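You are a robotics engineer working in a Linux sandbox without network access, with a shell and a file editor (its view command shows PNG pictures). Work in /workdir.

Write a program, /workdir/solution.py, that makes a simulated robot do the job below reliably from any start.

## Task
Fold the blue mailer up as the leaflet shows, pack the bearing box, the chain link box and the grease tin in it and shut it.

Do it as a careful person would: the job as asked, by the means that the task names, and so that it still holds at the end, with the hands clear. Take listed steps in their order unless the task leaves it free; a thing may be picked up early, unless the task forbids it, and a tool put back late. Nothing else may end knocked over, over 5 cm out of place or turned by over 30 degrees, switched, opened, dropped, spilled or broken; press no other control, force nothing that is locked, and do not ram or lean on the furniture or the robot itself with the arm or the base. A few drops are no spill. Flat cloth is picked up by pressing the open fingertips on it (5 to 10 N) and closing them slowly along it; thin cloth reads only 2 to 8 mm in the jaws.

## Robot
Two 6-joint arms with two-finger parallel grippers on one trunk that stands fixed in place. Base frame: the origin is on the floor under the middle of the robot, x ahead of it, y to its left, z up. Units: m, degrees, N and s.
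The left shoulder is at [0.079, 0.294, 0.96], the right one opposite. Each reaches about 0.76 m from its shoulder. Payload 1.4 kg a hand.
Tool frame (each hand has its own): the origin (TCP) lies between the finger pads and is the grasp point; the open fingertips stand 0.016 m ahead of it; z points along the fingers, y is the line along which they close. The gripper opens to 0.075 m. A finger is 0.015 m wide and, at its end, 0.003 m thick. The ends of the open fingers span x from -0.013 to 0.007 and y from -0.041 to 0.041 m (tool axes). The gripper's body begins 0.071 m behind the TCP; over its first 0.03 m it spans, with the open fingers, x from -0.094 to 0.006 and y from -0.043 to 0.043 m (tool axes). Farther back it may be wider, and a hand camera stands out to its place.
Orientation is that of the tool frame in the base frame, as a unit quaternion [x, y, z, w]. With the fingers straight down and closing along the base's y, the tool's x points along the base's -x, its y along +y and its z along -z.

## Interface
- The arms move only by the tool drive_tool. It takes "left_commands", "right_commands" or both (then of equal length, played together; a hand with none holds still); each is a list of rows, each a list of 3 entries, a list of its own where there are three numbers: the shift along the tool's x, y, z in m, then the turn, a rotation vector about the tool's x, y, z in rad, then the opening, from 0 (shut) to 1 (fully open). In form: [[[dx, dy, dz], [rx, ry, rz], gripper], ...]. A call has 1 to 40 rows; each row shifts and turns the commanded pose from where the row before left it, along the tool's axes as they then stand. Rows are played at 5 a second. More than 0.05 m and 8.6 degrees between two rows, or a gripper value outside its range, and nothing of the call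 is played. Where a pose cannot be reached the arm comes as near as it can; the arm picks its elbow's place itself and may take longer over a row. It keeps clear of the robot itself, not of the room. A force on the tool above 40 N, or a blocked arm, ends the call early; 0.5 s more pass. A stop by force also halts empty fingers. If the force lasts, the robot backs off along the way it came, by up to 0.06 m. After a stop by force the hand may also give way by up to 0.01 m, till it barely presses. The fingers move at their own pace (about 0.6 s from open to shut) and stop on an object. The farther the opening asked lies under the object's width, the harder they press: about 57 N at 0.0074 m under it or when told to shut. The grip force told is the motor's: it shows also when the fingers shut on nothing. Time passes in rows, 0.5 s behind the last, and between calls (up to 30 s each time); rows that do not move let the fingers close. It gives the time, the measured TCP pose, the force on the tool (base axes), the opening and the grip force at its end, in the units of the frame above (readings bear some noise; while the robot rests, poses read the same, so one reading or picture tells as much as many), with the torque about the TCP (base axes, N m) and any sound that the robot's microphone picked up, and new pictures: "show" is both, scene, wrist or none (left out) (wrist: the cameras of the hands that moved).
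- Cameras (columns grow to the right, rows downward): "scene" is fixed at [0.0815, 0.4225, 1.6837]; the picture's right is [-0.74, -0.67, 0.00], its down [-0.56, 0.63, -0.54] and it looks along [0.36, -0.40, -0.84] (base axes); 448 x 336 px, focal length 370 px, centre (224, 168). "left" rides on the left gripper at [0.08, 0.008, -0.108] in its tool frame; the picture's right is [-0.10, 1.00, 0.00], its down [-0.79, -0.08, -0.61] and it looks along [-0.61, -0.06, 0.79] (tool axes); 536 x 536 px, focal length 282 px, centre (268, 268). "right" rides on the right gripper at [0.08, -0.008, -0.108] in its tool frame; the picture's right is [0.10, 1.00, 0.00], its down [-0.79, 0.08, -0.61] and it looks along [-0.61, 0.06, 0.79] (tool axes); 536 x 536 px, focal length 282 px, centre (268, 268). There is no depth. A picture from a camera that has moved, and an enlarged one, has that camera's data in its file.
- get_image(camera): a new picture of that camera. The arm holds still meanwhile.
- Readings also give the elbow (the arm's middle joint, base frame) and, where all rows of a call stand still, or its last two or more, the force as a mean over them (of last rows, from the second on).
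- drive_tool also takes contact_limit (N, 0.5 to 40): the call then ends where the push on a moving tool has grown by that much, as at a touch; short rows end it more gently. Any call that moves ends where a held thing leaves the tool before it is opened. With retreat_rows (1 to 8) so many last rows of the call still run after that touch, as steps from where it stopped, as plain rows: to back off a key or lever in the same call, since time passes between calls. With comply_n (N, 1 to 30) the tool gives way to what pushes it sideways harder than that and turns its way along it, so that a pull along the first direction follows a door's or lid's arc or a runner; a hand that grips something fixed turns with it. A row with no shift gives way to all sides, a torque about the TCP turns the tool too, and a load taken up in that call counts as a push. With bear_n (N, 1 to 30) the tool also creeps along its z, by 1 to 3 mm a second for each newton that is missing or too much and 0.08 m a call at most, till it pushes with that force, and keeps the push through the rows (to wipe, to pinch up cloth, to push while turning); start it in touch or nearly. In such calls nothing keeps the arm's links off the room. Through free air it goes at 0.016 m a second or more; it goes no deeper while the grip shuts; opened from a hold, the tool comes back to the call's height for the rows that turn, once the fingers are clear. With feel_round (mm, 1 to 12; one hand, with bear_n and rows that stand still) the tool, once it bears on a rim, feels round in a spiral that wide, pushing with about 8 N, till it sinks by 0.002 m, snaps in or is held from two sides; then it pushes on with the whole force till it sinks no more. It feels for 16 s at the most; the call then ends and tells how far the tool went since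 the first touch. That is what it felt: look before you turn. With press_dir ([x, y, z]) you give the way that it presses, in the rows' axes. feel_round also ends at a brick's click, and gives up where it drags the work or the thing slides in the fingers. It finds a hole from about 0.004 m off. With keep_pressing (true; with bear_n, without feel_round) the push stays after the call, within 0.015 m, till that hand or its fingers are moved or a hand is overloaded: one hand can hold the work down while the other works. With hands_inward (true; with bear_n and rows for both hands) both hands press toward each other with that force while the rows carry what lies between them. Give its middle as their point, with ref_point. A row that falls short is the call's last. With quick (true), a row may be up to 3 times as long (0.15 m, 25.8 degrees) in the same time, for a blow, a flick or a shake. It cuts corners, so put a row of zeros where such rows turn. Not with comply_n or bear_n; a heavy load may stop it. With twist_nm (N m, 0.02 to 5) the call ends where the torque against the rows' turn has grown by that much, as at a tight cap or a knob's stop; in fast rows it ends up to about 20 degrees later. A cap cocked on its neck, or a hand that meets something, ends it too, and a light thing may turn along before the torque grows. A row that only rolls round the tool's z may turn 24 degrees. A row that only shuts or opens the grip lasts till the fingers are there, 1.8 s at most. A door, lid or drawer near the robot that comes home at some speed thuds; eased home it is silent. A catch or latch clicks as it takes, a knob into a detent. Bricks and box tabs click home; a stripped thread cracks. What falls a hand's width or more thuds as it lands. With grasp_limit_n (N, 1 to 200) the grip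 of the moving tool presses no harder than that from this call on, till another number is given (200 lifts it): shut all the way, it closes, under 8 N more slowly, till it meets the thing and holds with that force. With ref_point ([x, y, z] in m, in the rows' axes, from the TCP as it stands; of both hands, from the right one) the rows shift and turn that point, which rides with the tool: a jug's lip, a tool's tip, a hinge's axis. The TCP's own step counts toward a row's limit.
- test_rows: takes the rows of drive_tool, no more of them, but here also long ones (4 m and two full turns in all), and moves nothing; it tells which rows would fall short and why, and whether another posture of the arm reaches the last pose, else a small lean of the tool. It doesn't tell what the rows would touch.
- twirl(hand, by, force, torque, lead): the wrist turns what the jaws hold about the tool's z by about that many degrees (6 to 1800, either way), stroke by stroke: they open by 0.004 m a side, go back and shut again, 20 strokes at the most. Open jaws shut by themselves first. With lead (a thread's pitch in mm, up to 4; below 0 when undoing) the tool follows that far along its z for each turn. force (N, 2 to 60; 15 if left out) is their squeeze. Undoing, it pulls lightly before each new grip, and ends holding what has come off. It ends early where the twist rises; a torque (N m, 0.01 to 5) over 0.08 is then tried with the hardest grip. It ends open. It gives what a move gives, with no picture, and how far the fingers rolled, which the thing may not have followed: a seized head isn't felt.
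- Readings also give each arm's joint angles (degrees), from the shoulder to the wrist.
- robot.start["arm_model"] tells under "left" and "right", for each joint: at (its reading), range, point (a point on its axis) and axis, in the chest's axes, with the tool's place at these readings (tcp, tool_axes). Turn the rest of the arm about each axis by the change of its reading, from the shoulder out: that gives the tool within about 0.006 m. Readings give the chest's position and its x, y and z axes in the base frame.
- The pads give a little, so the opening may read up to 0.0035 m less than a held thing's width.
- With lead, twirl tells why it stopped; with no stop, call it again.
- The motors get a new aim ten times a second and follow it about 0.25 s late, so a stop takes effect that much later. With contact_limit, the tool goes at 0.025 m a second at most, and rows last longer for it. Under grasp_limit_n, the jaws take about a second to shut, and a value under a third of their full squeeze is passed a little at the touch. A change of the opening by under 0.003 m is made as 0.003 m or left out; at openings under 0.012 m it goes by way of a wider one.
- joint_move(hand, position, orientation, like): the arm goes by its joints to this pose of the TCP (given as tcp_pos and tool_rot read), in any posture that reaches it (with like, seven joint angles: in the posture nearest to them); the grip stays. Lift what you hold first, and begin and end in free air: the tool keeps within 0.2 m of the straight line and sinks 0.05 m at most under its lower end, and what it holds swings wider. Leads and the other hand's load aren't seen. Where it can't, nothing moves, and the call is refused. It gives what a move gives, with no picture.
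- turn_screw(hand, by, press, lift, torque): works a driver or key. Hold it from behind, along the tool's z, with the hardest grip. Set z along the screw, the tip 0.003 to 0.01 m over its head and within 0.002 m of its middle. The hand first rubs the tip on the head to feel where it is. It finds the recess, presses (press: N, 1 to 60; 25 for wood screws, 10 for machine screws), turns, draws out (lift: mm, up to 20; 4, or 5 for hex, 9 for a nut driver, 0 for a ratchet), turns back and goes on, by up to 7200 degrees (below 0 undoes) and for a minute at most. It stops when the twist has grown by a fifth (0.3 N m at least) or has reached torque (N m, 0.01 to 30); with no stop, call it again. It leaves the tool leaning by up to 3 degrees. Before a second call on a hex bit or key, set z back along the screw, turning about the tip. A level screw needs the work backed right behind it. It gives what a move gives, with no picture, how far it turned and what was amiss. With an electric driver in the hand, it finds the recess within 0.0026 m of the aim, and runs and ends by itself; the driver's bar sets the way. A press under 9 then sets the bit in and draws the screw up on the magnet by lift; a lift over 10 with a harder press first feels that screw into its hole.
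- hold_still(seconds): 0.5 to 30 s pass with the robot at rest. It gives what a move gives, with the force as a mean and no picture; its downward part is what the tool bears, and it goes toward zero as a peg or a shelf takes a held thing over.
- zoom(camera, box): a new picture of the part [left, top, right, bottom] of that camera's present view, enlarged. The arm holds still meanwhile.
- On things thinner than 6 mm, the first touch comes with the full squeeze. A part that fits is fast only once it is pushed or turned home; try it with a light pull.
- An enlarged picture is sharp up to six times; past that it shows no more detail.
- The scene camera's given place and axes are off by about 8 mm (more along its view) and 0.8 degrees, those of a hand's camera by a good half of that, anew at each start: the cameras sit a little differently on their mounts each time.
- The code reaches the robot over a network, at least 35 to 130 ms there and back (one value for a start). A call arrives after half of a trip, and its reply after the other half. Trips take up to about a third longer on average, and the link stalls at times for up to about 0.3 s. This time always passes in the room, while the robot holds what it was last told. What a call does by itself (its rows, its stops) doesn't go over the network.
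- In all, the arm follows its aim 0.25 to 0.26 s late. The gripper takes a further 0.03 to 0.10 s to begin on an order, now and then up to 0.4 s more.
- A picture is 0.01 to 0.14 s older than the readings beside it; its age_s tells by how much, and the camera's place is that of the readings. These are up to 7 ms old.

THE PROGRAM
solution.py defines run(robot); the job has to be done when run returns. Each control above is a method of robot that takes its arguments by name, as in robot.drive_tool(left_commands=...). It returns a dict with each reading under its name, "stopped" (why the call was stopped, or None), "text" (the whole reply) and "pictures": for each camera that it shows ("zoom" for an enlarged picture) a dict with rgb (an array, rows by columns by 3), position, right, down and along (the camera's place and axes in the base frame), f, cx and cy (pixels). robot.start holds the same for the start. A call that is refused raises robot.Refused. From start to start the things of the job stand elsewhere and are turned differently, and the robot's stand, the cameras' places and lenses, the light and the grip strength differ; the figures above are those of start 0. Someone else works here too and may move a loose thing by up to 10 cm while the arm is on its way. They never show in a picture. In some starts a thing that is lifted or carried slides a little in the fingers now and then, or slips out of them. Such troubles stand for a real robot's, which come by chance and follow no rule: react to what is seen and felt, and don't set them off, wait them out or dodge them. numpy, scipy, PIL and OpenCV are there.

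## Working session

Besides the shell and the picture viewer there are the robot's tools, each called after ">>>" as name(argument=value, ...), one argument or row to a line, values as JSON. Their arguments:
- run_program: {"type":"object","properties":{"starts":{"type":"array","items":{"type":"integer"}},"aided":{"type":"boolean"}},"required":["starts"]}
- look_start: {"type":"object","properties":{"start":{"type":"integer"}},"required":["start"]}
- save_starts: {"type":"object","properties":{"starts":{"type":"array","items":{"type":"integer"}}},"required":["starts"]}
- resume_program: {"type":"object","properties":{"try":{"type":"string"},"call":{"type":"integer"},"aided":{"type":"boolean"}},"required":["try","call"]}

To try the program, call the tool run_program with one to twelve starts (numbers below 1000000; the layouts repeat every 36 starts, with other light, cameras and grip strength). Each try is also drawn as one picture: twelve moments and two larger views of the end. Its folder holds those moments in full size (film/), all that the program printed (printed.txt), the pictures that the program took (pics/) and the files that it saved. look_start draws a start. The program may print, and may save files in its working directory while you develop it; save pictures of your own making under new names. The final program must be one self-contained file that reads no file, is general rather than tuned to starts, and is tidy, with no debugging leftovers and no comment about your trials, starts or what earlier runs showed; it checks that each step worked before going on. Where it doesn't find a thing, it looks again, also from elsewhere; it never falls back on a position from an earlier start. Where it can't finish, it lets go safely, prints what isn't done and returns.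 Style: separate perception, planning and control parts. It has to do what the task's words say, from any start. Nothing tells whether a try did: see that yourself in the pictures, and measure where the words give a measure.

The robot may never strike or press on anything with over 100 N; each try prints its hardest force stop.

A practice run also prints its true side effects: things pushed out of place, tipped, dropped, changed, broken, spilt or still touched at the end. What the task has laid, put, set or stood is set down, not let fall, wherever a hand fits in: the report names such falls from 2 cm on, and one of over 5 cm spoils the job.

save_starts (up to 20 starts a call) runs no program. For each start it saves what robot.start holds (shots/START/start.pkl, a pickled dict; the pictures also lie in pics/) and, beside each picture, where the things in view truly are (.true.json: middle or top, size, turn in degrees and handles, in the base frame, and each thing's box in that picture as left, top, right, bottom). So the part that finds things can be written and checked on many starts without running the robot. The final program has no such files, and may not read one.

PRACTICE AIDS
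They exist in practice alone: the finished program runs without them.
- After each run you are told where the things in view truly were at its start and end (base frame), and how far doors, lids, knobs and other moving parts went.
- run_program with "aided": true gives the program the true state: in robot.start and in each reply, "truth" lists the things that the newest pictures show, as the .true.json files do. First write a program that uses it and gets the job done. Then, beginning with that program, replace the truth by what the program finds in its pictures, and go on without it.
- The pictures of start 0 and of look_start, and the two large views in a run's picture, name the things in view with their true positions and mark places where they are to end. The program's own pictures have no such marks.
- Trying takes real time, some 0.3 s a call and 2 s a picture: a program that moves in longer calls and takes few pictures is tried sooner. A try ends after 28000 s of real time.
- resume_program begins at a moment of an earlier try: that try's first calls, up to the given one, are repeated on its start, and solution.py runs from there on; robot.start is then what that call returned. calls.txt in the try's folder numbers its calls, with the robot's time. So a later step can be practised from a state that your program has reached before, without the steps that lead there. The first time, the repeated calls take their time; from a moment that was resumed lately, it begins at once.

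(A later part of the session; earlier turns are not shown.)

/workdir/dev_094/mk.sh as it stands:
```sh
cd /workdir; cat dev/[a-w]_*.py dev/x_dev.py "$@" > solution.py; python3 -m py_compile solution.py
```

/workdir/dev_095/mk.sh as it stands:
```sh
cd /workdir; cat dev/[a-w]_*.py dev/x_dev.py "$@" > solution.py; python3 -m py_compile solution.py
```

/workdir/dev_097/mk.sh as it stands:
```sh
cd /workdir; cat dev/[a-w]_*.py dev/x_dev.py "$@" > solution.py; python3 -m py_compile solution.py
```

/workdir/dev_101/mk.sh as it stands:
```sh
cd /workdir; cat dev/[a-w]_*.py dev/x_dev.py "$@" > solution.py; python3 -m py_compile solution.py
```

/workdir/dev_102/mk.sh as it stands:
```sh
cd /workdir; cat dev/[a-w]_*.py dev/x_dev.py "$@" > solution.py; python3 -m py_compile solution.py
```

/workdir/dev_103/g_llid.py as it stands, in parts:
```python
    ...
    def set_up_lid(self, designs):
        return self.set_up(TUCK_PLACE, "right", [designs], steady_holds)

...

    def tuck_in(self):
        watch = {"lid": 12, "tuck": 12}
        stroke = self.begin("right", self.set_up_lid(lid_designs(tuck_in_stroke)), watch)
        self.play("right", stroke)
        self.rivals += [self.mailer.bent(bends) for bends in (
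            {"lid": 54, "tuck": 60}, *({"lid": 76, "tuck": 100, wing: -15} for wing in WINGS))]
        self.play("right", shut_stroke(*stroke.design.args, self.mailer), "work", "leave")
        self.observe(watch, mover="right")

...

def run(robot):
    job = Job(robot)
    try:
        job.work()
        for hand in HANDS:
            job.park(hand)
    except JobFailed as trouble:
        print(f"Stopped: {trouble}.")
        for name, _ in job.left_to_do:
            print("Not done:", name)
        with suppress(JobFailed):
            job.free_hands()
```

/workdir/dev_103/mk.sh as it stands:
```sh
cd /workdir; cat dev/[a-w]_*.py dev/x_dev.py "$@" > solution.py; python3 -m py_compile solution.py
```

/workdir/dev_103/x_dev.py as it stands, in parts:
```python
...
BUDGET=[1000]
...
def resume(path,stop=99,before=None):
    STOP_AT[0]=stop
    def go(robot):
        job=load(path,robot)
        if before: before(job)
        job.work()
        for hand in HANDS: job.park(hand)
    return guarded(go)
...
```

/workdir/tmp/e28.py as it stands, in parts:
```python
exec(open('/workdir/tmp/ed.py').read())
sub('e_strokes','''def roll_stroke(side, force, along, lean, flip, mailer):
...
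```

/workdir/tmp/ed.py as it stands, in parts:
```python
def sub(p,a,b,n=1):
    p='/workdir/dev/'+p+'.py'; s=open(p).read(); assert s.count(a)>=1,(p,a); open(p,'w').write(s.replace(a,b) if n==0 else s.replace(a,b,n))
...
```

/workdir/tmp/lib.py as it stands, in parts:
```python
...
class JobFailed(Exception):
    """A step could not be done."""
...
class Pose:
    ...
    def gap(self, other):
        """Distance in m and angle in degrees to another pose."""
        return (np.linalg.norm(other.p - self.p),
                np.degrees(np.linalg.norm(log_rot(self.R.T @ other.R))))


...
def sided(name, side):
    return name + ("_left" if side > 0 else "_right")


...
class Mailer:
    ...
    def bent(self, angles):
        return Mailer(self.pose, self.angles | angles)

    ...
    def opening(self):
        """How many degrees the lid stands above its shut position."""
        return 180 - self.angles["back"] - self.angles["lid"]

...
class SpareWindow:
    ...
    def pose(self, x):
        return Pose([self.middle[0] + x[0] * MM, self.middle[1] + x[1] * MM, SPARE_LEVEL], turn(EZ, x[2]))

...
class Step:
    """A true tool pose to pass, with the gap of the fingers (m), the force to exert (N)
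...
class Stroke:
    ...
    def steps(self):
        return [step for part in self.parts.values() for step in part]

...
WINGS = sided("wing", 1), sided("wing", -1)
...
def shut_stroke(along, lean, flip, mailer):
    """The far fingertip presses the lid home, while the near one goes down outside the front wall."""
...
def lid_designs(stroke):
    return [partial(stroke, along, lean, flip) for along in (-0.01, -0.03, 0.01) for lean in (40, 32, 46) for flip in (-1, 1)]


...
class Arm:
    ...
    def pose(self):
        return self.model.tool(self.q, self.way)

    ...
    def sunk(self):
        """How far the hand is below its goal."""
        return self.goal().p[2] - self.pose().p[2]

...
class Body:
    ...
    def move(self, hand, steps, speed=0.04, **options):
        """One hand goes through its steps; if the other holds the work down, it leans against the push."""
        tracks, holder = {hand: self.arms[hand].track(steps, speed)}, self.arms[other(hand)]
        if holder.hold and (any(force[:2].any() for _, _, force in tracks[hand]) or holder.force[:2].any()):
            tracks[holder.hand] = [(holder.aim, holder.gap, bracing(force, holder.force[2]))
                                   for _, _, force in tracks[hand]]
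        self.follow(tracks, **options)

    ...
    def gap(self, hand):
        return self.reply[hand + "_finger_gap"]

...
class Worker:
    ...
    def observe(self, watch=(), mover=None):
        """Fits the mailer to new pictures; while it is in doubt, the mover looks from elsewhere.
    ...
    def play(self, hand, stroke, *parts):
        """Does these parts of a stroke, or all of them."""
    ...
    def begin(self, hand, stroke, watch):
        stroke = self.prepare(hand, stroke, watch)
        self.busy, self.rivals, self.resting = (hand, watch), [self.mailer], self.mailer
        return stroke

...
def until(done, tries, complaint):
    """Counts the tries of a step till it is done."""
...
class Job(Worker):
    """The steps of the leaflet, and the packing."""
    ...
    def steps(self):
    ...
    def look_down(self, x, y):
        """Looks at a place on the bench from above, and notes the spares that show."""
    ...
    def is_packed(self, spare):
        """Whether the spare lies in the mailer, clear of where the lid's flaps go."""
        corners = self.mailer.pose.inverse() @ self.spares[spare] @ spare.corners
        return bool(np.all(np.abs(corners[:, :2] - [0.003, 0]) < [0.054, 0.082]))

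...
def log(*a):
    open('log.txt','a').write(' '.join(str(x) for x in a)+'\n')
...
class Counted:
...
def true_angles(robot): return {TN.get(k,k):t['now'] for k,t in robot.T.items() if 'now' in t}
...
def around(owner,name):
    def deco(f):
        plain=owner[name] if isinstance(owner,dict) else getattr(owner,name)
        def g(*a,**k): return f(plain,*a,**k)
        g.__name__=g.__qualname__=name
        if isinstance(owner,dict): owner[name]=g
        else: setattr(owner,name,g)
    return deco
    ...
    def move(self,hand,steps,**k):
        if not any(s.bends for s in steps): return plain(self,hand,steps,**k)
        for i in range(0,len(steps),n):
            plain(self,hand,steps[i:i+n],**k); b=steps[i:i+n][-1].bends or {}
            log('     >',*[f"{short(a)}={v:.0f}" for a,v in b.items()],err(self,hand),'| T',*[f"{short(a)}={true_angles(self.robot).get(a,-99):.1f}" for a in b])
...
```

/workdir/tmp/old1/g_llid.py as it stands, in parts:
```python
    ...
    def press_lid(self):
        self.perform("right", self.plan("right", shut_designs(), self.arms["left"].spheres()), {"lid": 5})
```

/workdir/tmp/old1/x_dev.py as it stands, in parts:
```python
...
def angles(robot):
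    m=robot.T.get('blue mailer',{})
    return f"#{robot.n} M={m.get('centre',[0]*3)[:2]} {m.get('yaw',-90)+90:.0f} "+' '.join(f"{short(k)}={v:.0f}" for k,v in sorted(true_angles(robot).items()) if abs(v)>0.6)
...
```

```bash
cd /workdir; cat dev/f_ctl.py; grep -n "def opening" -A8 dev/b_model.py
```

```text
# =============================================================================
# Control
# =============================================================================

ROW_TIME = 0.2


class Arm:
    """One arm's state, and the rows that make its soft joints follow a path.

    hold: the stroke by which it holds the mailer; astray: the robot's command may differ from the one kept here."""

    def __init__(self, start, hand):
        self.hand, self.model = hand, ArmModel(start, hand)
        self.chain = self.model.chain
        self.q = joint_reading(start, hand)
        self.aim, self.command = self.q.copy(), self.q.copy()
        self.way, self.force = np.zeros(6), np.zeros(3)
        self.gap = min(FULL_GAP, start[hand + "_finger_gap"])
        self.trim = np.zeros((2, 6))
        self.hold, self.astray = None, False

    def pose(self):
        return self.model.tool(self.q, self.way)

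    def goal(self):
        return self.model.tool(self.aim, self.way)

    def sunk(self):
        """How far the hand is below its goal."""
        return self.goal().p[2] - self.pose().p[2]

    def camera(self):
        return self.model.camera(self.q + self.model.give(self.q, self.force), self.way)

    def spheres(self):
        """The room that the arm takes, both where it is and where it is told to be."""
        return np.vstack([arm_spheres(self.model, q, self.gap) for q in (self.aim, self.command)])

    def lag(self):
        """How far each joint trails its command, for the way it last went."""
        load = np.abs(self.chain.weight_torque(self.aim))
        friction = np.radians([0.33, 0.4, 0.7, 0.5, 0.6, 0.6] + load * [0, 0.09, 0.02, 0.7, 0.7, 0])
        forward = (1 + self.way) / 2
        return self.way * friction + forward * self.trim[1] + (1 - forward) * self.trim[0]

    def learn_lag(self):
        """Takes most of what the resting arm is short of its aim into the lag."""
        self.trim += (0.5 + 0.25 * np.array([-self.way, self.way])) * np.clip(self.aim - self.q, -0.012, 0.012)

    def row_counts(self, steps, speed):
        counts, pose = [], self.goal()
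        for step in steps:
            distance, angle = pose.gap(step.pose)
            pace, pose = (step.speed or speed) * ROW_TIME, step.pose
            counts.append(int(max(1, np.ceil(max(distance / pace, angle / min(7.0, pace * 400)) - 0.02))))
        return counts

    def track(self, steps, speed, counts=None):
        """Joint aims, gaps and forces, one for each row, along straight lines through the steps."""
        out, q, pose, gap, force = [], self.aim, self.goal(), self.gap, self.force
        for step, count in zip(steps, self.row_counts(steps, speed) if counts is None else counts):
            new_gap = gap if step.gap is None else step.gap
            for k in np.arange(1, count + 1) / count:
                q, miss = self.model.solve(pose.toward(step.pose, k), q, self.way, margin=np.radians(1.5))
                if miss > 0.002:
                    raise JobFailed(f"the {self.hand} arm cannot reach {np.round(step.pose.p, 3)}")
                out.append((q, gap + k * (new_gap - gap), force + k * (step.force - force)))
            pose, gap, force = step.pose, new_gap, step.force
        return out

    def joint_track(self, postures, gap=None):
        out, q = [], self.aim
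        for posture in postures:
            travel = self.chain.forward(q)[0].gap(self.chain.forward(posture)[0])[0]
            count = int(max(1, np.ceil(max(np.degrees(np.abs(posture - q)).max() / 7, travel / 0.035))))
            out += [(q + (posture - q) * k / count, self.gap if gap is None else gap, np.zeros(3))
                    for k in range(1, count + 1)]
            q = posture
        return out

    def advance(self, aim, gap, force):
        """The command that brings the joints to this aim against their friction."""
        change = aim - self.aim
        self.way = np.where(np.abs(change) > np.radians(0.04), np.sign(change),
                            np.clip(self.way + change / np.radians(0.04), -1, 1))
        self.aim, self.gap, self.force = aim, gap, force
        self.trim *= np.exp(-np.abs(change).max())
        return self.clamp(aim + self.lag() + self.chain.lead(aim, force))

    def clamp(self, q):
        return np.clip(q, self.chain.limits[:, 0] + 0.004, self.chain.limits[:, 1] - 0.004)

    def rows_needed(self, start, command):
        distance, angle = self.chain.forward(start)[0].gap(self.chain.forward(command)[0])
        return int(max(1, np.ceil(max(distance / 0.046, angle / 8.2))))

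    def rows(self, start, command, gap, count):
        first, last = self.chain.forward(start)[0], self.chain.forward(command)[0]
        poses = [first.toward(last, k / count) for k in range(count + 1)]
        changes = [before.inverse() @ pose for before, pose in zip(poses, poses[1:])]
        return [[change.p.tolist(), log_rot(change.R).tolist(), float(np.clip(gap / FULL_GAP, 0, 1))]
                for change in changes]

    def start_afresh(self, command):
        self.aim, self.command = self.q.copy(), command.copy()
        self.way, self.force, self.trim, self.hold = np.zeros(6), np.zeros(3), np.zeros((2, 6)), None


class Body:
    """Both arms and the cameras, behind the robot's calls."""

    def __init__(self, robot):
        self.robot, self.reply = robot, robot.start
        self.arms = {hand: Arm(robot.start, hand) for hand in HANDS}
        self.clicks = 0
        self.gains = dict.fromkeys(("scene", *HANDS), 1.0)

    def _call(self, control, **arguments):
        try:
            self.reply = getattr(self.robot, control)(**arguments)
        except self.robot.Refused as refusal:
            raise JobFailed(str(refusal)) from refusal
        self.clicks += str(self.reply.get("heard")).count("click")
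        for hand, arm in self.arms.items():
            if hand + "_joint angles" in self.reply:
                arm.q = joint_reading(self.reply, hand)
        return self.reply

    def _play(self, frames, **options):
        """Plays frames, each a joint command and a gap for every moving hand, in as few calls as may be."""
        stops = 0
        while frames:
            rows, ends = {hand: [] for hand in frames[0]}, []
            for frame in frames:
                count = max(self.arms[hand].rows_needed(self.arms[hand].command, frame[hand][0]) for hand in frame)
                if ends and ends[-1] + count > 40:
                    break
                for hand, (command, gap) in frame.items():
                    rows[hand] += self.arms[hand].rows(self.arms[hand].command, command, gap, count)
                    self.arms[hand].command = command
                ends.append(len(rows[hand]))
            reply = self._call("drive_tool", **{hand + "_commands": r for hand, r in rows.items()}, **options)
            if reply["stopped"]:
                stops += 1
                row, holds = self._after_stop(reply["stopped"], stops)
                frames = [holds | frame for frame in frames[min(len(frames) - 1, np.searchsorted(ends, row)):]]
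            elif "out of reach" in reply["text"]:
                raise JobFailed(re.search(r".*out of reach.*", reply["text"])[0])
            else:
                frames = frames[len(ends):]

    def _after_stop(self, reason, count):
        """A stop leaves both arms slack. Work goes on if card has only left the fingers, or if the hand that holds
        the mailer was jolted, once and not by the other arm; this gives the row, and the holding hand's command."""
        holds = {hand: (arm.command, arm.gap) for hand, arm in self.arms.items() if arm.hold}
        for arm in self.arms.values():
            arm.command, arm.astray = arm.q.copy(), True
        where = re.search(r"row (\d+) \((\w+) hand", reason)
        apart = sphere_distances(*(arm_spheres(arm.model, arm.q, arm.gap) for arm in self.arms.values())).min() > 0.015
        if where and (count < 4 and "left the tool" in reason or count < 2 and "force" in reason and where[2] in holds and apart):
            return int(where[1]), holds
        raise JobFailed(reason)

    def follow(self, tracks, rest=1, **options):
        """Plays the arms' tracks together; the shorter one holds still at its end."""
        count = max(len(track) for track in tracks.values()) + rest
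        commands = {hand: [(self.arms[hand].advance(*point), point[1]) for point in track] for hand, track in tracks.items()}
        self._play([{hand: c[min(k, len(c) - 1)] for hand, c in commands.items()} for k in range(count)], **options)

    def move(self, hand, steps, speed=0.04, **options):
        """One hand goes through its steps; if the other holds the work down, it leans against the push."""
        tracks, holder = {hand: self.arms[hand].track(steps, speed)}, self.arms[other(hand)]
        if holder.hold and (any(force[:2].any() for _, _, force in tracks[hand]) or holder.force[:2].any()):
            tracks[holder.hand] = [(holder.aim, holder.gap, bracing(force, holder.force[2]))
                                   for _, _, force in tracks[hand]]
        self.follow(tracks, **options)

    def move_both(self, steps, speed=0.04, **options):
        """Both hands go through their steps, keeping pace with each other."""
        counts = np.max([self.arms[hand].row_counts(steps[hand], speed) for hand in HANDS], 0)
        self.follow({hand: self.arms[hand].track(steps[hand], speed, counts) for hand in HANDS}, **options)

    def settle(self, hand, within=0.003):
        """Nudges the joints that have stuck well short of their aim or slid past it."""
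        arm = self.arms[hand]
        for _ in range(2):
            arm.learn_lag()
            if arm.pose().gap(arm.goal())[0] < within:
                break
            error = arm.aim - arm.q
            arm.way = np.where(error * arm.way > 0, np.sign(error), 0.6 * np.sign(error) * (np.abs(error) > 0.003))
            self.follow({hand: [(arm.aim, arm.gap, arm.force)]}, rest=2)

    def resync(self, hand):
        """Gives a free arm an absolute command, so that later rows start from a known pose."""
        arm, pose = self.arms[hand], pose_reading(self.reply, hand).shifted(0.004 * EZ)
        self._call("joint_move", hand=hand, position=pose.p.tolist(), orientation=self.reply[hand + "_tool_rot"],
                   like=self.reply[hand + "_joint angles"])
        arm.start_afresh(arm.chain.inverse(pose, arm.q)[0])
        arm.astray = False

    def withdraw(self, hand, way, release=True):
        """Shifts the fingers by this much from wherever they are told to be; first they release what they hold."""
        arm = self.arms[hand]
        if release:
            arm.gap = min(FULL_GAP, self.gap(hand) + 0.02 * (self.gap(hand) > 0.001))
        shift = pose_reading(self.reply, hand).R.T @ way / 12
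        arm.hold, arm.astray = None, True
        self._call("drive_tool", **{hand + "_commands": [[(k * shift).tolist(), [0, 0, 0], arm.gap / FULL_GAP]
                                                         for k in [0] * 5 + [1] * 12 + [0] * 2]})

    def gap(self, hand):
        return self.reply[hand + "_finger_gap"]

    def look(self, camera):
        picture = self.robot.get_image(camera=camera)["pictures"][camera]
        blockers = np.vstack([arm_spheres(arm.model, arm.q, arm.gap) for arm in self.arms.values()])
        if camera not in HANDS:
            return View(picture, blockers=blockers, gains=self.gains[camera])
        arm = self.arms[camera]
        return View(picture, arm.camera(), blockers, 8 if arm.force.any() else 1, self.gains[camera])

    def look_at_blank(self, camera, blank):
        """A picture whose colour cast is measured on the flat blank; the camera's later pictures are balanced alike."""
        view = self.look(camera)
        gains = view.card_gains(Mailer(blank).cloud()[::7])
        if gains is not None:
            view.balance(gains)
            self.gains[camera] = gains if np.isscalar(self.gains[camera]) else 0.7 * self.gains[camera] + 0.3 * gains
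        return view


153:    def opening(self):
154-        """How many degrees the lid stands above its shut position."""
155-        return 180 - self.angles["back"] - self.angles["lid"]
156-
157-    def crease(self, name):
158-        """A point on the panel's hinge and the hinge's axis, in the base frame."""
159-        return self.panels[name] @ PANELS[name].hinge, self.panels[name].R @ PANELS[name].axis
160-
161-    def cloud(self, without=()):
```

```bash
cd /workdir; cp -r dev dev_108; cat dev/z1.py dev/z4.py; echo ----; cat dev/z8.py; echo ----; grep -n "def resume" -A40 dev/x_dev.py; cat tmp/t6.py
```

```text
@around(Worker,'play')
def _(plain,job,hand,stroke,*parts):
    kind=stroke.design.func.__name__ if stroke.design else 'shut_stroke' if 'lid' in stroke.handled else ''
    if kind not in ('roll_stroke','seat_stroke','tuck_in_stroke','shut_stroke','tuck_bend_stroke'): return plain(job,hand,stroke,*parts)
    for name in parts or stroke.parts:
        steps=stroke.parts[name]
        n=7 if (kind,name) in (('roll_stroke','sweep'),('tuck_in_stroke','work')) else 99
        for i in range(0,len(steps),n):
            s=copy(stroke); s.parts={name:steps[i:i+n]}; plain(job,hand,s,name); T=true_angles(job.body.robot); sd=side_of(hand)
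            keys=[sided(k,sd) for k in ('outer','top','inner')]+['front','back'] if kind[:4] in 'rollseat' else ['lid','tuck','wing_left','wing_right','back']
            if name not in ('relax','approach','release'): log('     >',kind[:6],name,[round(v) for v in (steps[i:i+n][-1].bends or {}).values()],err(job.body,hand),'g%.1f/%.0f'%(1e3*job.body.gap(hand),job.body.reply[hand+'_finger_force']),'| T',*['%.0f'%T.get(k,-99) for k in keys])
Job.TRIES=3
@around(Body,'resync')
def _(plain,body,hand):
    a=body.arms[hand]; log('   resync',body.robot.n,hand,np.round(np.degrees(a.aim-a.q),1),'astray' if a.astray else ''); return plain(body,hand)
----
Job.TRIES=1; BUDGET[0]=130
def st(job,hand,tag):
    T=true_angles(job.body.robot); r=job.body.reply
    log('  X',job.body.robot.n,tag,'g%.1f/%.0f'%(1e3*job.body.gap(hand),r[hand+'_finger_force']),err(job.body,hand),'T',*['%.1f'%T[sided(k,-1)] for k in ('outer','top','inner')])
@around(Worker,'play')
def _(plain,job,hand,stroke,*parts):
    if parts[:1]!=('ease',): return plain(job,hand,stroke,*parts)
    B=job.body; P=stroke.parts['pinch'][-1].pose; low=stroke.parts['iron'][-1].pose
    def hold(n,limit,gap=0.0,force=0,pose=P,speed=None):
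        B.move(hand,[Step(pose,gap=gap,force=-force*EZ,speed=speed)]*n,grasp_limit_n=limit); st(job,hand,f'n{n} lim{limit} gap{gap} f{force}')
    def again(limit):
        plain(job,hand,stroke,'reopen'); st(job,hand,'reopen'); stroke.grips['pinch']=limit; plain(job,hand,stroke,'pinch'); st(job,hand,f'pinch{limit}')
    st(job,hand,'start'); open('text1.txt','w').write(B.reply['text'])
    hold(5,4); open('text2.txt','w').write(B.reply['text']); hold(5,4); hold(5,5); hold(5,8); hold(5,16)
    again(30); hold(5,4); hold(5,4); hold(5,5)
    again(20); hold(5,4); hold(5,4)
    again(12); hold(5,4); hold(5,4)
    again(40); hold(5,40,gap=0.008); hold(5,40,gap=0.008)
    again(8); hold(5,4)
    raise SystemExit
run=resume('101_start94/s09',11)
----
129:def resume(path,stop=99,before=None):
130-    STOP_AT[0]=stop
131-    def go(robot):
132-        job=load(path,robot)
133-        if before: before(job)
134-        job.work()
135-        for hand in HANDS: job.park(hand)
136-    return guarded(go)
137-def auto(paths,stop=99,before=None):
138-    def go(robot):
139-        _reg(); q=np.r_[joint_reading(robot.start,'left'),joint_reading(robot.start,'right')]
140-        def miss(p):
141-            j,n=pickle.load(open('/workdir/runs/'+p+'.pkl','rb')); return np.abs(np.r_[j.arms['left'].q,j.arms['right'].q]-q).max()
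142-        p=min(paths,key=miss); log('RESUME',p,round(miss(p),4))
143-        resume(p,stop(p) if callable(stop) else stop,before)(robot)
144-    return go
145-def chunked(n):
146-    plain=Body.move
147-    def move(self,hand,steps,**k):
148-        if not any(s.bends for s in steps): return plain(self,hand,steps,**k)
149-        for i in range(0,len(steps),n):
150-            plain(self,hand,steps[i:i+n],**k); b=steps[i:i+n][-1].bends or {}
151-            log('     >',*[f"{short(a)}={v:.0f}" for a,v in b.items()],err(self,hand),'| T',*[f"{short(a)}={true_angles(self.robot).get(a,-99):.1f}" for a in b])
152-    Body.move=move
153-LOGGED=[]
from dry import *
make_dry()
for name in sys.argv[1:]:
    job=getjob(name+'/s06'); out=[]; lib.log=lambda *a:out.append(' '.join(map(str,a))); t=time.time()
    try: job.fold_ear('back',-1); res='ok'
    except JobFailed as e: res=str(e)
    print(name,res,'%.0fs'%(time.time()-t),sum(o.startswith('drag') for o in out),[o[25:] for o in out if o.startswith('plan R push')][-2:],flush=True)
```

```bash
cd /workdir; cat > tmp/e1.py <<'EOF'
exec(open('/workdir/tmp/ed.py').read())
sub('g_kpack','< [0.054, 0.082]','< [0.054, 0.078]')
s=open('/workdir/dev/g_llid.py').read()
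a=s.index('    def tuck_in(self):'); b=s.index('\n\ndef run(robot):')
s=s[:a]+'''    def press_lid(self, stroke, watch):
        """Presses the lid home, and tells whether it was felt to go all the way down."""
        self.play("right", stroke, "work")
        sank = self.arms["right"].sunk() > 0.002
        self.play("right", stroke, "leave")
        self.observe(watch, mover="right")
        self.resting = None
        return sank

    def tuck_in(self):
        watch = {"lid": 12, "tuck": 12}
        stroke = self.begin("right", self.set_up_lid(lid_designs(tuck_in_stroke)), watch)
        self.play("right", stroke)
        self.rivals += [self.mailer.bent(bends) for bends in (
            {"lid": 54, "tuck": 60}, *({"lid": 76, "tuck": 100, wing: -15} for wing in WINGS))]
        return self.press_lid(shut_stroke(*stroke.design.args, self.mailer), watch)

    def press_again(self):
        watch = {"lid": 8, "tuck": 5}
        stroke = self.begin("right", self.set_up_lid(lid_designs(shut_stroke)), watch)
        self.play("right", stroke, "approach")
        return self.press_lid(stroke, watch)

    def shut_lid(self):
        sank = False
        for _ in until(lambda: sank and self.mailer.opening() < 4, 5, "the lid would not stay shut"):
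            if min(self.mailer.angles[wing] for wing in WINGS) < 45:
                raise JobFailed("a wing of the lid has stayed outside")
            tucked = self.mailer.opening() < 22 and self.mailer.angles["tuck"] > 80
            sank = self.press_again() if tucked else self.tuck_in()
'''+s[b:]
open('/workdir/dev/g_llid.py','w').write(s)
EOF
python3 tmp/e1.py; cat > dev/z2.py <<'EOF'
Job.TRIES=1; BUDGET[0]=260
def before(job):
    job.look_down(*job.mailer.pose.p[:2])
    job.left_to_do=job.steps()[11:]
run=resume('108_start144/s12',99,before)
EOF
sh dev/mk.sh dev/z1.py dev/z2.py; sed -n 95,128p dev/x_dev.py; python3 tmp/rl.py s09 108
```

```text
    f=plain(view,s); job=JOB[0]; r=job.body.robot; t=r.T.get(s.name)
    log(f'  spare#{r.n}',s.name[:2]+(' -' if f is None else f" {np.round(f.p[:2],3)}"+(f" d{np.round((f.p[:2]-t['centre'][:2])*1e3)} {wrap(heading(f.R[:,0])-t['yaw'],180)*s.faces:.0f}" if t else '')))
    dump(f'spa{r.n:03d}',[view],job.mailer,r.T); return f
@around(Calibration,'is_sound')
def _(plain,c):
    log('  misfits',np.round(c.misfits,1).tolist(),'tips',list(c.tips),np.round(c.blank.p[:2],3),'%.0f'%heading(c.blank.R[:,0])); return plain(c)
@around(Job,'attempt')
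def _(plain,job,step):
    k=len(job.steps())-len(job.left_to_do); save('s%02d'%k,job)
    log('STAGE s%02d'%k,job.left_to_do[0][0],'#%d'%job.body.robot.n,'t%.0f'%job.body.robot.t)
    if k>=STOP_AT[0]: raise SystemExit
    return plain(job,step)
STOP_AT=[99]
@around(JobFailed,'__init__')
def _(plain,e,*a):
    plain(e,*a); log('FAIL',str(a[0])[:200],[f.name for f in traceback.extract_stack()[-9:-2] if f.name not in ('g','_')])
for _n in ('drag','slide'):
    @around(Worker,_n)
    def _(plain,job,strokes,goal,_n=_n): log(_n,np.round(goal.p[:2],3),'%.0f'%heading(goal.R[:,0]),*[show_args(s.design)+' m%.0f'%s.merit for s in strokes.values()]); return plain(job,strokes,goal)
@around(Worker,'plan_move')
def _(plain,*a):
    QUIET.append(1)
    try: return plain(*a)
    finally: QUIET.pop()
QUIET=[]
@around(Worker,'free_hands')
def _(plain,job): log('free_hands #%d'%job.body.robot.n); return plain(job)
def guarded(f):
    def run(robot):
        try: f(robot); log('END #%d'%JOB[0].body.robot.n,'t%.0f'%JOB[0].body.robot.t)
        except SystemExit: pass
        except Exception as e: log("EXC",repr(e)[:600],[(f.name,f.lineno) for f in traceback.extract_tb(e.__traceback__) if f.name not in ('g','_')][2:])
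    return run
run=guarded(run)
start120 
    14/30/-1 m13 sw 79/9 lo 98/44 pi 82/85 g17.3/40 nip 84/81 g20.7/8 pi 70/110 g8.5/45 nip 69/111 g8.7/26 ir 69/111 f87 b86 dz8 F21 lv 90/70/106 SEAT 53/66 
    10/32/-1 m13 sw 61/74 lo 70/84 pi 68/112 g8.3/48 nip 69/110 g9.9/9 ** ir 80/100 f88 b85 dz-2 F18 lv 90/81/99
start144 
    14/30/-1 m12 sw 78/10 lo 99/42 pi 84/81 g17.5/44 nip 87/77 g20.2/10 pi 71/109 g8.6/42 nip 71/109 g9.2/8 ** ir 80/100 f87 b88 dz-1 F16 lv 90/81/99
start146 
    10/38/-1 m11 sw 79/10 lo 98/43 pi 82/85 g16.5/41 nip 85/80 g19.7/9 pi 71/109 g8.6/42 nip 78/102 g9.2/12 ** ir 80/100 f87 b87 dz-6 F15 lv 90/80/99
start149 
    14/30/-1 m13 sw 79/10 lo 96/44 pi 81/85 g16.4/46 nip 86/79 g20.6/8 pi 70/110 g8.4/50 nip 75/106 g8.6/35 ir 75/106 f87 b85 dz9 F20 lv 90/77/102 ** SEAT 90/91
start150 
    14/30/-1 m13 sw 77/10 lo 99/42 pi 75/95 g14.7/41 nip 80/88 g18.1/8 pi 69/111 g8.4/53 nip 72/108 g9.2/7 ** ir 81/100 f88 b86 dz-13 F17 lv 90/81/98
start152 
    14/30/-1 m13 sw 78/10 lo 98/44 pi 72/100 g13.4/34 nip 75/94 g17.0/9 pi 67/113 g8.5/55 nip 70/110 g8.8/26 ir 70/110 f88 b86 dz5 F21 lv 90/70/107 SEAT 70/106 
    10/32/-1 m12 sw 53/64 lo 53/64 FAIL 
    10/32/-1 m13 sw 61/73 lo 70/84 pi 73/107 g8.5/55 nip 77/104 g8.8/29 ir 76/104 f88 b85 dz5 F19 lv 90/78/101 ** SEAT 85/95
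start153 
    14/30/-1 m13 sw 80/9 lo 98/44 pi 79/88 g16.3/41 nip 82/84 g19.5/11 pi 68/112 g8.5/46 nip 69/106 g12.7/8 pi 68/112 g8.5/46 nip 70/110 g8.8/33 ir 70/111 f88 b85 dz7 F22 lv 90/70/106 SEAT 53/66 
    10/32/-1 m14 sw 60/74 lo 70/85 pi 69/111 g8.5/43 nip 71/109 g9.0/22 ir 72/109 f88 b85 dz5 F19 lv 90/69/109 SEAT 70/108 
    10/32/-1 m14 sw 70/108 lo 70/108 pi 69/111 g8.5/49 nip 69/111 g9.0/10 ** ir 80/100 f88 b88 dz2 F18 lv 90/80/99
start155 
    18/26/-1 m13 sw 78/9 lo 94/49 pi 71/109 g8.5/44 nip 71/109 g9.1/8 ** ir 80/100 f88 b85 dz-14 F12 lv 90/80/99
start157 
    10/38/-1 m11 sw 78/10 lo 94/51 pi 71/109 g8.6/44 nip 70/110 g8.6/36 ir 70/110 f87 b85 dz8 F21 lv 52/52/64 
    10/38/-1 m11 sw 60/74 lo 70/85 pi 67/113 g8.6/45 nip 72/108 g9.0/23 ir 72/108 f88 b85 dz2 F20 lv 90/73/106 ** SEAT 81/98
start158 
    14/30/-1 m13 sw 82/9 lo 95/49 pi 70/110 g8.5/51 nip 71/109 g9.0/29 ir 71/109 f87 b85 dz5 F19 lv 90/69/109 SEAT 70/108 
    10/32/-1 m11 sw 70/108 lo 70/107 pi 70/110 g8.6/38 nip 72/108 g8.8/25 ir 72/108 f88 b85 dz4 F19 lv 90/75/104 ** SEAT 89/91
start159 
    14/30/-1 m12 sw 80/10 lo 94/49 pi 71/109 g8.5/45 nip 71/109 g9.2/9 ** ir 80/100 f88 b85 dz-5 F16 lv 90/80/100
start162 
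    14/30/-1 m12 sw 82/10 lo 96/51 pi 71/109 g8.5/52 nip 71/109 g9.2/6 ** ir 81/100 f87 b86 dz-12 F17 lv 90/81/99
```

```bash
cd /workdir; grep -n "def roll_stroke" -A75 dev/e_strokes.py; python3 tmp/rl.py s10 108; python3 tmp/rl.py s09 107
```

```text
280:def roll_stroke(side, along, lean, flip, mailer):
281-    """Astride the half raised side, one finger backs the outer wall while the other rolls the inner one over the
282-    ears and down. A hard pinch sets the creases; a light one then lets the tabs sink into their slots."""
283-    outer, inner = sided("outer", side), sided("inner", side)
284-    wall, drawn = Swing(mailer, outer, side * along), {"back": 88.5, "front": UPRIGHT}
285-
286-    def astride(angle, roll, radius, tilt, gap, behind=0.0, **more):
287-        """The outer fingertip is behind the outer wall, at this radius."""
288-        R, corner = pusher(-wall.out, lean, tilt, flip)
289-        corner[1] = -np.sign(corner[1]) * gap / 2
290-        return Step(at(R, wall.point(angle, radius, -CARD / 2 - behind), corner), gap=gap,
291-                    bends=curled(side, angle, roll) | drawn, **more)
292-
293-    def sweeping(angle, roll, behind=0.0, force=0.0):
294-        """The inner fingertip is on the back of the inner wall; the hand opens as the wall turns over."""
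295-        tilt, gap, reach = (np.interp(angle + roll, (60, 120, 150, 180), values)
296-                            for values in ((30, 30, 36, 44), (20, 30, 46, 46), (38, 28, 28, 28)))
297-        R, corner = pusher(-wall.out, lean, tilt, flip)
298-        corner[1] = np.sign(corner[1]) * (gap / 2 + 2) * MM
299-        bends = curled(side, angle, roll) | drawn
300-        point = Swing(mailer.bent(bends), inner, side * along).point(roll / 2, reach * MM, -CARD / 2 - behind)
301-        return Step(at(R, point, corner), gap=gap * MM, force=force * wall.radial(angle + roll + 90), bends=bends)
302-
303-    def upright(*rows):
304-        return [astride(90, max(roll, r), radius * MM, tilt, gap * MM, force=-2 * EZ, speed=0.02)
305-                for r, radius, tilt, gap in rows]
306-
307-    now, rolled = mailer.angles[outer], 2 * mailer.angles[inner]
308-    if rolled > 72:
309-        roll, tilt = min(rolled + 10, 180), np.clip(90 - now, 20, 48)
310-        approach = [astride(now, rolled, radius, tilt, 0.04, 0.006) for radius in (0.09, 0.052)]
311-        sweep = [astride(now + k * (90 - now), roll, 0.052, tilt + k * (20 - tilt), 0.04, force=-1.5 * wall.out)
312-                 for k in np.linspace(0, 1, 7)] + upright((0, 44, 12, 40))
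313-    else:
314-        roll, start, bowed = 90, sweeping(now, rolled, 0.02), max(rolled, 20)
315-        approach = [Step(start.pose.shifted(0.015 * wall.out + 0.03 * EZ), gap=start.gap, bends=start.bends), start]
316-        sweep = [sweeping(angle, bowed, force=1.2) for angle in np.linspace(now, 90, 6)]
317-        sweep += [sweeping(90, r, force=np.interp(r, (20, 42, 90), (1.5, 3.5, 2.5))) for r in np.linspace(bowed, roll, 8)[1:]]
318-        sweep += upright((0, 50, 35, 44), (0, 48, 25, 41))
319-    pinched, ironed = (astride(90, 180, radius, 0, 0.01) for radius in (0.025, 0.01))
320-    stroke = Stroke(
321-        handled=side_panels(side), approach=approach, sweep=sweep,
322-        lower=upright((115, 45, 10, 37), (135, 36, 3, 36), (150, 25, 0, 36)),
323-        pinch=[pinched] + [Step(pinched.pose, gap=0.0)] * 12,
324-        reopen=upright((150, 25, 0, 36)) * 4,
325-        nip=[Step(pinched.pose, gap=0.0078)] * 12,
326-        iron=[Step(pinched.pose, force=-force * EZ) for force in (4, 9, 13, 17)]
327-        + [Step(ironed.pose, force=-20 * EZ, speed=0.008)] * 2,
328-        relax=[Step(ironed.pose, force=-force * EZ) for force in (13, 7, 2)],
329-        leave=[Step(ironed.pose, gap=gap * MM) for gap in (13, 13, 13, 18, 24, 30, 30)]
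330-        + [Step(ironed.pose.shifted(0.075 * EZ), bends=ironed.bends)])
331-    stroke.grips = {"pinch": 50} | dict.fromkeys(("nip", "iron", "relax"), 12)
332-    return stroke
333-
334-
335-def side_rolls(side):
336-    ways = [(18, 23), (22, 20), (14, 26), (18, 26), (10, 32), (14, 30), (18, 20), (10, 26), (22, 16), (10, 38),
337-            (22, 26), (22, 30), (26, 26)]
338-    return [partial(roll_stroke, side, -ahead * MM, lean, flip) for flip in (-1, 1) for ahead, lean in ways]
339-
340-
341-def draw_stroke(wall, side, lean, flip, mailer):
342-    """The jaws take a wall's folded ear lightly and draw it down, which stands the wall upright."""
343-    ear, inward = sided("ear_" + wall, side), -side * mailer.pose.R[:, 1]
344-    spot = np.array([(HALF_DEPTH + 0.021) * (1 if wall == "back" else -1), side * 0.1259, 0])
345-    path = [(mailer.pose.inverse() @ mailer.bent({wall: angle, ear: 90}).panels[ear] @ spot)[::2] / MM
346-            for angle in np.linspace(mailer.angles[wall], 93, 4)]
347-
348-    def step(ahead, height, gap=0, out=-3, tilt=0, down=0, **more):
349-        """Lengths in mm; out: how far the outer fingertip is off the plane of the folded ears."""
350-        R, corner = pusher(inward, lean, tilt, flip)
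351-        point = mailer.pose @ (np.array([ahead, side * (89.9 + out), height]) * MM)
352-        return Step(at(R, point, TIP - np.sign(corner[1]) * gap / 2 * MM * EY), gap=gap * MM, force=-down * EZ, **more)
353-
354-    (ahead, height), last = path[0], path[-1]
355-    stroke = Stroke(
start120 
    18/20/-1 m11 sw 87/9 lo 100/47 pi 73/107 g8.7/42 ** nip 80/100 g8.8/34 ir 80/100 f89 b88 dz4 F34 lv 90/80/99
start144 
    18/23/-1 m16 sw 88/9 lo 100/44 pi 78/90 g16.0/42 nip 84/82 g18.4/9 pi 70/111 g8.5/50 nip 72/101 g14.4/9 pi 70/110 g8.5/43 nip 71/109 g9.2/9 ** ir 80/100 f89 b89 dz-10 F16 lv 90/80/99
start146 
    18/23/-1 m14 sw 83/9 lo 99/47 pi 77/91 g16.2/45 nip 83/83 g18.9/10 pi 73/107 g8.6/46 ** nip 80/100 g8.9/32 ir 81/100 f88 b88 dz3 F32 lv 90/81/99
start149 
    18/23/-1 m16 sw 86/10 lo 100/46 pi 73/107 g8.6/46 ** nip 80/100 g9.5/7 ir 81/100 f89 b88 dz-11 F14 lv 90/81/98
start150 
    18/23/-1 m15 sw 84/9 lo 99/44 pi 73/107 g8.5/54 ** nip 81/100 g8.9/28 ir 82/98 f89 b88 dz6 F36 lv 90/83/96
start152 
    18/20/-1 m12 sw 84/9 lo 100/46 pi 73/97 g14.3/44 nip 80/88 g18.3/9 pi 73/107 g8.5/55 ** nip 80/101 g8.8/32 ir 80/101 f89 b88 dz5 F34 lv 90/80/99
start153 
    22/20/-1 m12 sw 80/9 lo 100/44 pi 79/89 g16.0/39 nip 82/84 g18.5/11 pi 72/108 g8.5/47 ** nip 80/100 g8.8/31 ir 80/100 f89 b88 dz7 F35 lv 90/80/99
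start155 
    18/23/-1 m15 sw 90/9 lo 99/48 pi 74/107 g8.5/54 ** nip 80/100 g9.3/8 ir 81/99 f89 b88 dz-12 F21 lv 90/81/98
start157 
    18/23/-1 m15 sw 83/9 lo 100/45 pi 76/93 g15.6/50 nip 82/85 g18.3/11 pi 72/108 g8.6/44 ** nip 80/101 g9.0/35 ir 80/100 f89 b87 dz7 F37 lv 90/80/99
start158 
    18/23/-1 m13 sw 87/9 lo 99/46 pi 74/106 g8.5/52 ** nip 80/100 g9.0/31 ir 81/99 f89 b88 dz5 F34 lv 90/82/98
start159 
    18/23/-1 m16 sw 87/8 lo 99/45 pi 78/92 g15.9/45 nip 83/84 g17.8/9 pi 72/108 g8.5/45 nip 80/100 g9.2/14 ** ir 81/99 f89 b88 dz-10 F15 lv 90/81/98
start162 
    18/20/-1 m12 sw 87/9 lo 100/45 pi 73/107 g8.5/51 ** nip 80/100 g8.9/29 ir 81/99 f89 b88 dz5 F34 FAIL
start88 
    14/30/-1 m13 sw 80/11 lo 95/48 pi 75/95 g14.6/43 nip 74/97 g16.8/8 pi 71/109 g8.6/50 nip 72/108 g9.0/23 ir 73/107 f88 b85 dz7 F20 lv 90/75/104 ** SEAT 81/98
start89 
    14/30/-1 m13 sw 80/9 lo 94/50 pi 71/109 g8.5/50 nip 70/110 g8.8/22 ir 74/107 f87 b85 dz5 F21 lv 90/76/103 ** SEAT 83/97
start101 
    14/30/-1 m12 sw 78/10 lo 97/46 pi 78/90 g16.2/42 nip 81/85 g18.6/9 pi 70/110 g8.4/45 nip 71/110 g8.7/28 ir 71/109 f87 b86 dz9 F22 lv 90/69/109 SEAT 70/108 
    10/32/-1 m13 sw 70/107 lo 70/107 pi 68/112 g8.4/44 nip 72/108 g9.0/11 ** ir 81/100 f88 b88 dz-6 F16 lv 90/81/99
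start109 
    18/26/-1 m12 sw 77/10 lo 99/48 pi 70/110 g8.5/53 nip 72/99 g14.5/8 pi 69/111 g8.5/53 nip 70/104 g13.4/8 pi 69/111 g8.5/44 nip 70/104 g13.3/9 ** ir 80/100 f87 b85 dz-14 F13 lv 90/80/99
start111 
    14/30/-1 m13 sw 77/10 lo 99/42 pi 68/112 g8.5/52 nip 69/111 g9.0/10 ** ir 80/100 f87 b88 dz-4 F14 lv 90/80/99
start112 
    14/30/-1 m13 sw 76/9 lo 93/48 pi 76/94 g14.9/40 nip 74/95 g17.4/8 pi 74/106 g8.7/50 nip 77/103 g9.3/10 ** ir 80/100 f88 b85 dz-2 F15 lv 90/80/99
start115 
    14/30/-1 m13 sw 81/9 lo 98/45 pi 71/102 g13.1/32 nip 74/96 g16.6/7 pi 68/112 g8.6/33 nip 70/110 g8.7/27 ir 70/110 f87 b86 dz6 F22 lv 90/70/107 SEAT 71/105 
    10/38/-1 m11 sw 54/65 lo 54/65 FAIL 
    10/38/-1 m11 sw 63/74 lo 72/84 pi 69/111 g8.5/50 nip 69/111 g8.7/31 ir 69/111 f88 b86 dz4 F19 lv 52/52/64 
    10/38/-1 m11 sw 61/75 lo 70/86 pi 68/112 g8.5/50 nip 70/110 g8.7/30 ir 69/111 f88 b85 dz2 F19 lv 90/70/107 SEAT 52/66 
    10/38/-1 m11 sw 60/76 lo 70/86 pi 71/109 g8.5/49 nip 69/111 g8.8/24 ir 69/111 f88 b85 dz4 F19 lv 90/70/108 SEAT 70/107 
    10/38/-1 m11 sw 58/73 lo 69/85 pi 74/107 g8.5/50 nip 76/104 g9.2/9 ** ir 80/100 f88 b88 dz-2 F14 lv 90/80/99
start118 
    10/38/-1 m11 sw 71/11 lo 96/45 pi 79/88 g15.7/41 nip 82/85 g18.5/8 pi 71/109 g8.5/50 nip 71/109 g9.1/11 ** ir 81/100 f87 b88 dz0 F17 lv 90/80/99
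start120 
    10/38/-1 m2 sw 65/20 lo 43/88 FAIL FAIL FAIL
start124 
    14/30/-1 m13 sw 78/9 lo 97/45 pi 70/110 g8.5/44 nip 74/97 g15.1/8 pi 70/110 g8.6/39 nip 70/110 g8.7/30 ir 70/110 f87 b86 dz8 F20 lv 90/70/107 SEAT 71/105 
    10/32/-1 m13 sw 53/65 lo 53/65 FAIL 
    10/32/-1 m14 sw 58/73 lo 68/86 pi 68/112 g8.6/35 nip 69/111 g8.8/21 ir 70/110 f89 b85 dz3 F18 lv 90/69/109 SEAT 70/108 
    10/32/-1 m14 sw 70/107 lo 70/107 pi 68/112 g8.5/50 nip 69/111 g8.7/31 ir 69/111 f88 b84 dz3 F20 lv 90/70/108 SEAT 70/106 
    10/32/-1 m14 sw 52/66 lo 52/65 FAIL 
    10/32/-1 m14 sw 59/74 lo 68/87 pi 73/108 g8.5/50 nip 75/105 g8.8/30 ir 75/105 f88 b85 dz5 F17 lv 90/77/102 ** SEAT 85/96
start131 
    14/30/-1 m13 sw 78/10 lo 94/50 pi 69/111 g8.4/52 nip 69/111 g9.0/18 ir 73/108 f86 b85 dz5 F19 lv 90/74/105 ** SEAT 89/91
start134 
    14/30/-1 m13 sw 80/10 lo 96/47 pi 72/108 g8.7/45 nip 71/109 g9.0/10 ** ir 81/100 f88 b85 dz-2 F18 lv 90/81/98
```

```bash
cd /workdir; ls -dt runs/* | head -40 | tr '\n' ' '; for f in $(grep -l "^  X " runs/10[2-7]_start*/log.txt); do echo == $f; grep "^  X " $f | cut -c1-110; done | head -70
```

```text
runs/108_start157 runs/108_start153 runs/108_start152 runs/108_start158 runs/108_start162 runs/108_start144 runs/108_start120 runs/108_start159 runs/108_start150 runs/108_start155 runs/108_start149 runs/108_start146 runs/107_start124 runs/107_start115 runs/107_start131 runs/107_start88 runs/107_start101 runs/107_start118 runs/107_start111 runs/107_start112 runs/107_start134 runs/107_start109 runs/107_start89 runs/107_start120 runs/106_start94 runs/105_start94 runs/104_start94 runs/103_start101 runs/102_start101 runs/101_start89 runs/101_start94 runs/101_start101 runs/101_start97 runs/101_start96 runs/101_start93 runs/101_start99 runs/101_start90 runs/101_start91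 runs/101_start98 runs/101_start95 == runs/105_start94/log.txt
  X 353 start g8.4/45 err [ 2 -2 -2] F [ 1  0 -3] T 90.0 68.6 111.5
  X 354 n5 lim4 gap0.0 f0 g8.4/46 err [ 2 -2 -4] F [ 3  6 -1] T 90.0 68.5 111.5
  X 355 n5 lim4 gap0.0 f0 g8.4/45 err [ 2 -2 -4] F [ 2  4 -1] T 90.0 68.5 111.5
  X 356 n5 lim5 gap0.0 f0 g8.4/46 err [ 2 -2 -4] F [ 3  5 -2] T 90.0 68.5 111.5
  X 357 n5 lim8 gap0.0 f0 g8.4/45 err [ 2 -1 -3] F [ 3  5 -2] T 90.0 68.5 111.6
  X 358 n5 lim16 gap0.0 f0 g8.4/46 err [ 1 -2 -4] F [ 4  4 -1] T 90.0 68.4 111.6
  X 359 reopen g35.7/0 err [-2 -2 -8] F [-2 -6  0] T 87.7 68.2 84.2
  X 360 pinch30 g8.7/37 err [ 1 -4 -9] F [1 0 0] T 90.3 68.5 111.5
  X 361 n5 lim4 gap0.0 f0 g8.7/38 err [ -1  -2 -10] F [2 6 1] T 90.2 68.4 111.6
  X 362 n5 lim4 gap0.0 f0 g8.7/37 err [  0  -3 -10] F [2 6 0] T 90.2 68.4 111.6
  X 363 n5 lim5 gap0.0 f0 g8.7/37 err [ 0 -3 -9] F [ 3  6 -1] T 90.2 68.4 111.6
  X 364 reopen g35.7/0 err [ -3  -9 -11] F [-2 -5 -1] T 89.8 69.6 108.1
  X 365 pinch20 g8.7/37 err [ 0 -3 -3] F [2 5 0] T 90.3 69.0 111.1
  X 366 n5 lim4 gap0.0 f0 g8.7/36 err [-2 -3 -5] F [ 0  1 -2] T 90.3 68.9 111.1
  X 367 n5 lim4 gap0.0 f0 g8.7/36 err [-2 -3 -5] F [ 0  2 -1] T 90.3 68.9 111.1
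  X 368 reopen g35.7/0 err [-2 -3 -8] F [-4 -5  1] T 87.8 67.6 85.4
  X 369 pinch12 g9.0/15 err [ 1 -4 -1] F [-1 -1  0] T 90.2 73.2 107.0
  X 370 n5 lim4 gap0.0 f0 g9.3/7 err [-2 -3 -3] F [-1 -1  1] T 90.1 73.2 106.9
  X 371 n5 lim4 gap0.0 f0 g9.3/7 err [-2 -3 -3] F [-2 -2  0] T 90.0 73.2 106.9
  X 372 reopen g36.0/0 err [ -3  -9 -11] F [-2 -6  1] T 89.7 74.3 104.8
  X 373 pinch40 g8.7/38 err [ 0 -3 -3] F [-1 -1 -1] T 90.1 76.0 104.3
  X 374 n5 lim40 gap0.008 f0 g8.7/38 err [-2 -3 -5] F [0 2 0] T 90.1 75.9 104.3
  X 375 n5 lim40 gap0.008 f0 g8.7/37 err [-2 -3 -5] F [-1  1  0] T 90.1 75.9 104.4
  X 376 reopen g35.7/0 err [ -5  -9 -12] F [-3 -6  1] T 89.7 75.8 103.3
  X 377 pinch8 g9.3/11 err [-1 -4 -4] F [2 0 0] T 90.3 76.6 103.6
  X 378 n5 lim4 gap0.0 f0 g8.7/38 err [-2 -3 -6] F [0 3 1] T 90.3 76.5 103.7
```

```bash
cd /workdir; grep "STAGE s09" runs/101_start94/log.txt runs/108_start152/log.txt runs/108_start158/log.txt; head -3 runs/106_start94/log.txt; cat > dev/z8.py <<'EOF'
Job.TRIES=1; BUDGET[0]=130
def st(job,hand,tag):
    T=true_angles(job.body.robot); r=job.body.reply
    log('  X',job.body.robot.n,tag,'g%.1f/%.0f'%(1e3*job.body.gap(hand),r[hand+'_finger_force']),'c%d'%job.body.clicks,'T',*['%.1f'%T[sided(k,-1)] for k in ('outer','top','inner')])
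@around(Worker,'play')
def _(plain,job,hand,stroke,*parts):
    if parts[:1]!=('iron',): return plain(job,hand,stroke,*parts)
    B=job.body; P=stroke.parts['pinch'][-1].pose
    def nip(limit,gap,n=12):
        B.move(hand,stroke.parts['reopen'],grasp_limit_n=25); B.move(hand,[Step(P,gap=gap)]*n,grasp_limit_n=limit); st(job,hand,f'nip lim{limit} gap{gap}')
    st(job,hand,'start')
    for k in range(3):
        nip(200,0.0078); nip(12,0.0078); nip(200,0.0084); nip(25,0.0078)
    nip(200,0.0078)
    for lim in (200,12,200,12):
        B.move(hand,[Step(P)]*5,grasp_limit_n=lim); st(job,hand,f'hold{lim}')
    raise SystemExit
run=resume('101_start94/s09',11)
EOF
sh dev/mk.sh dev/z8.py
```

```text
runs/101_start94/log.txt:STAGE s09 roll in the right side wall #324 t896
runs/108_start152/log.txt:STAGE s09 roll in the right side wall #300 t821
runs/108_start158/log.txt:STAGE s09 roll in the right side wall #346 t966
STAGE s09 roll in the right side wall #324 t896
plan L draw back 1 31 -1 m16 
plan R press right [-0.008 -0.04  0  ] (28, 0, 0) m7 
```

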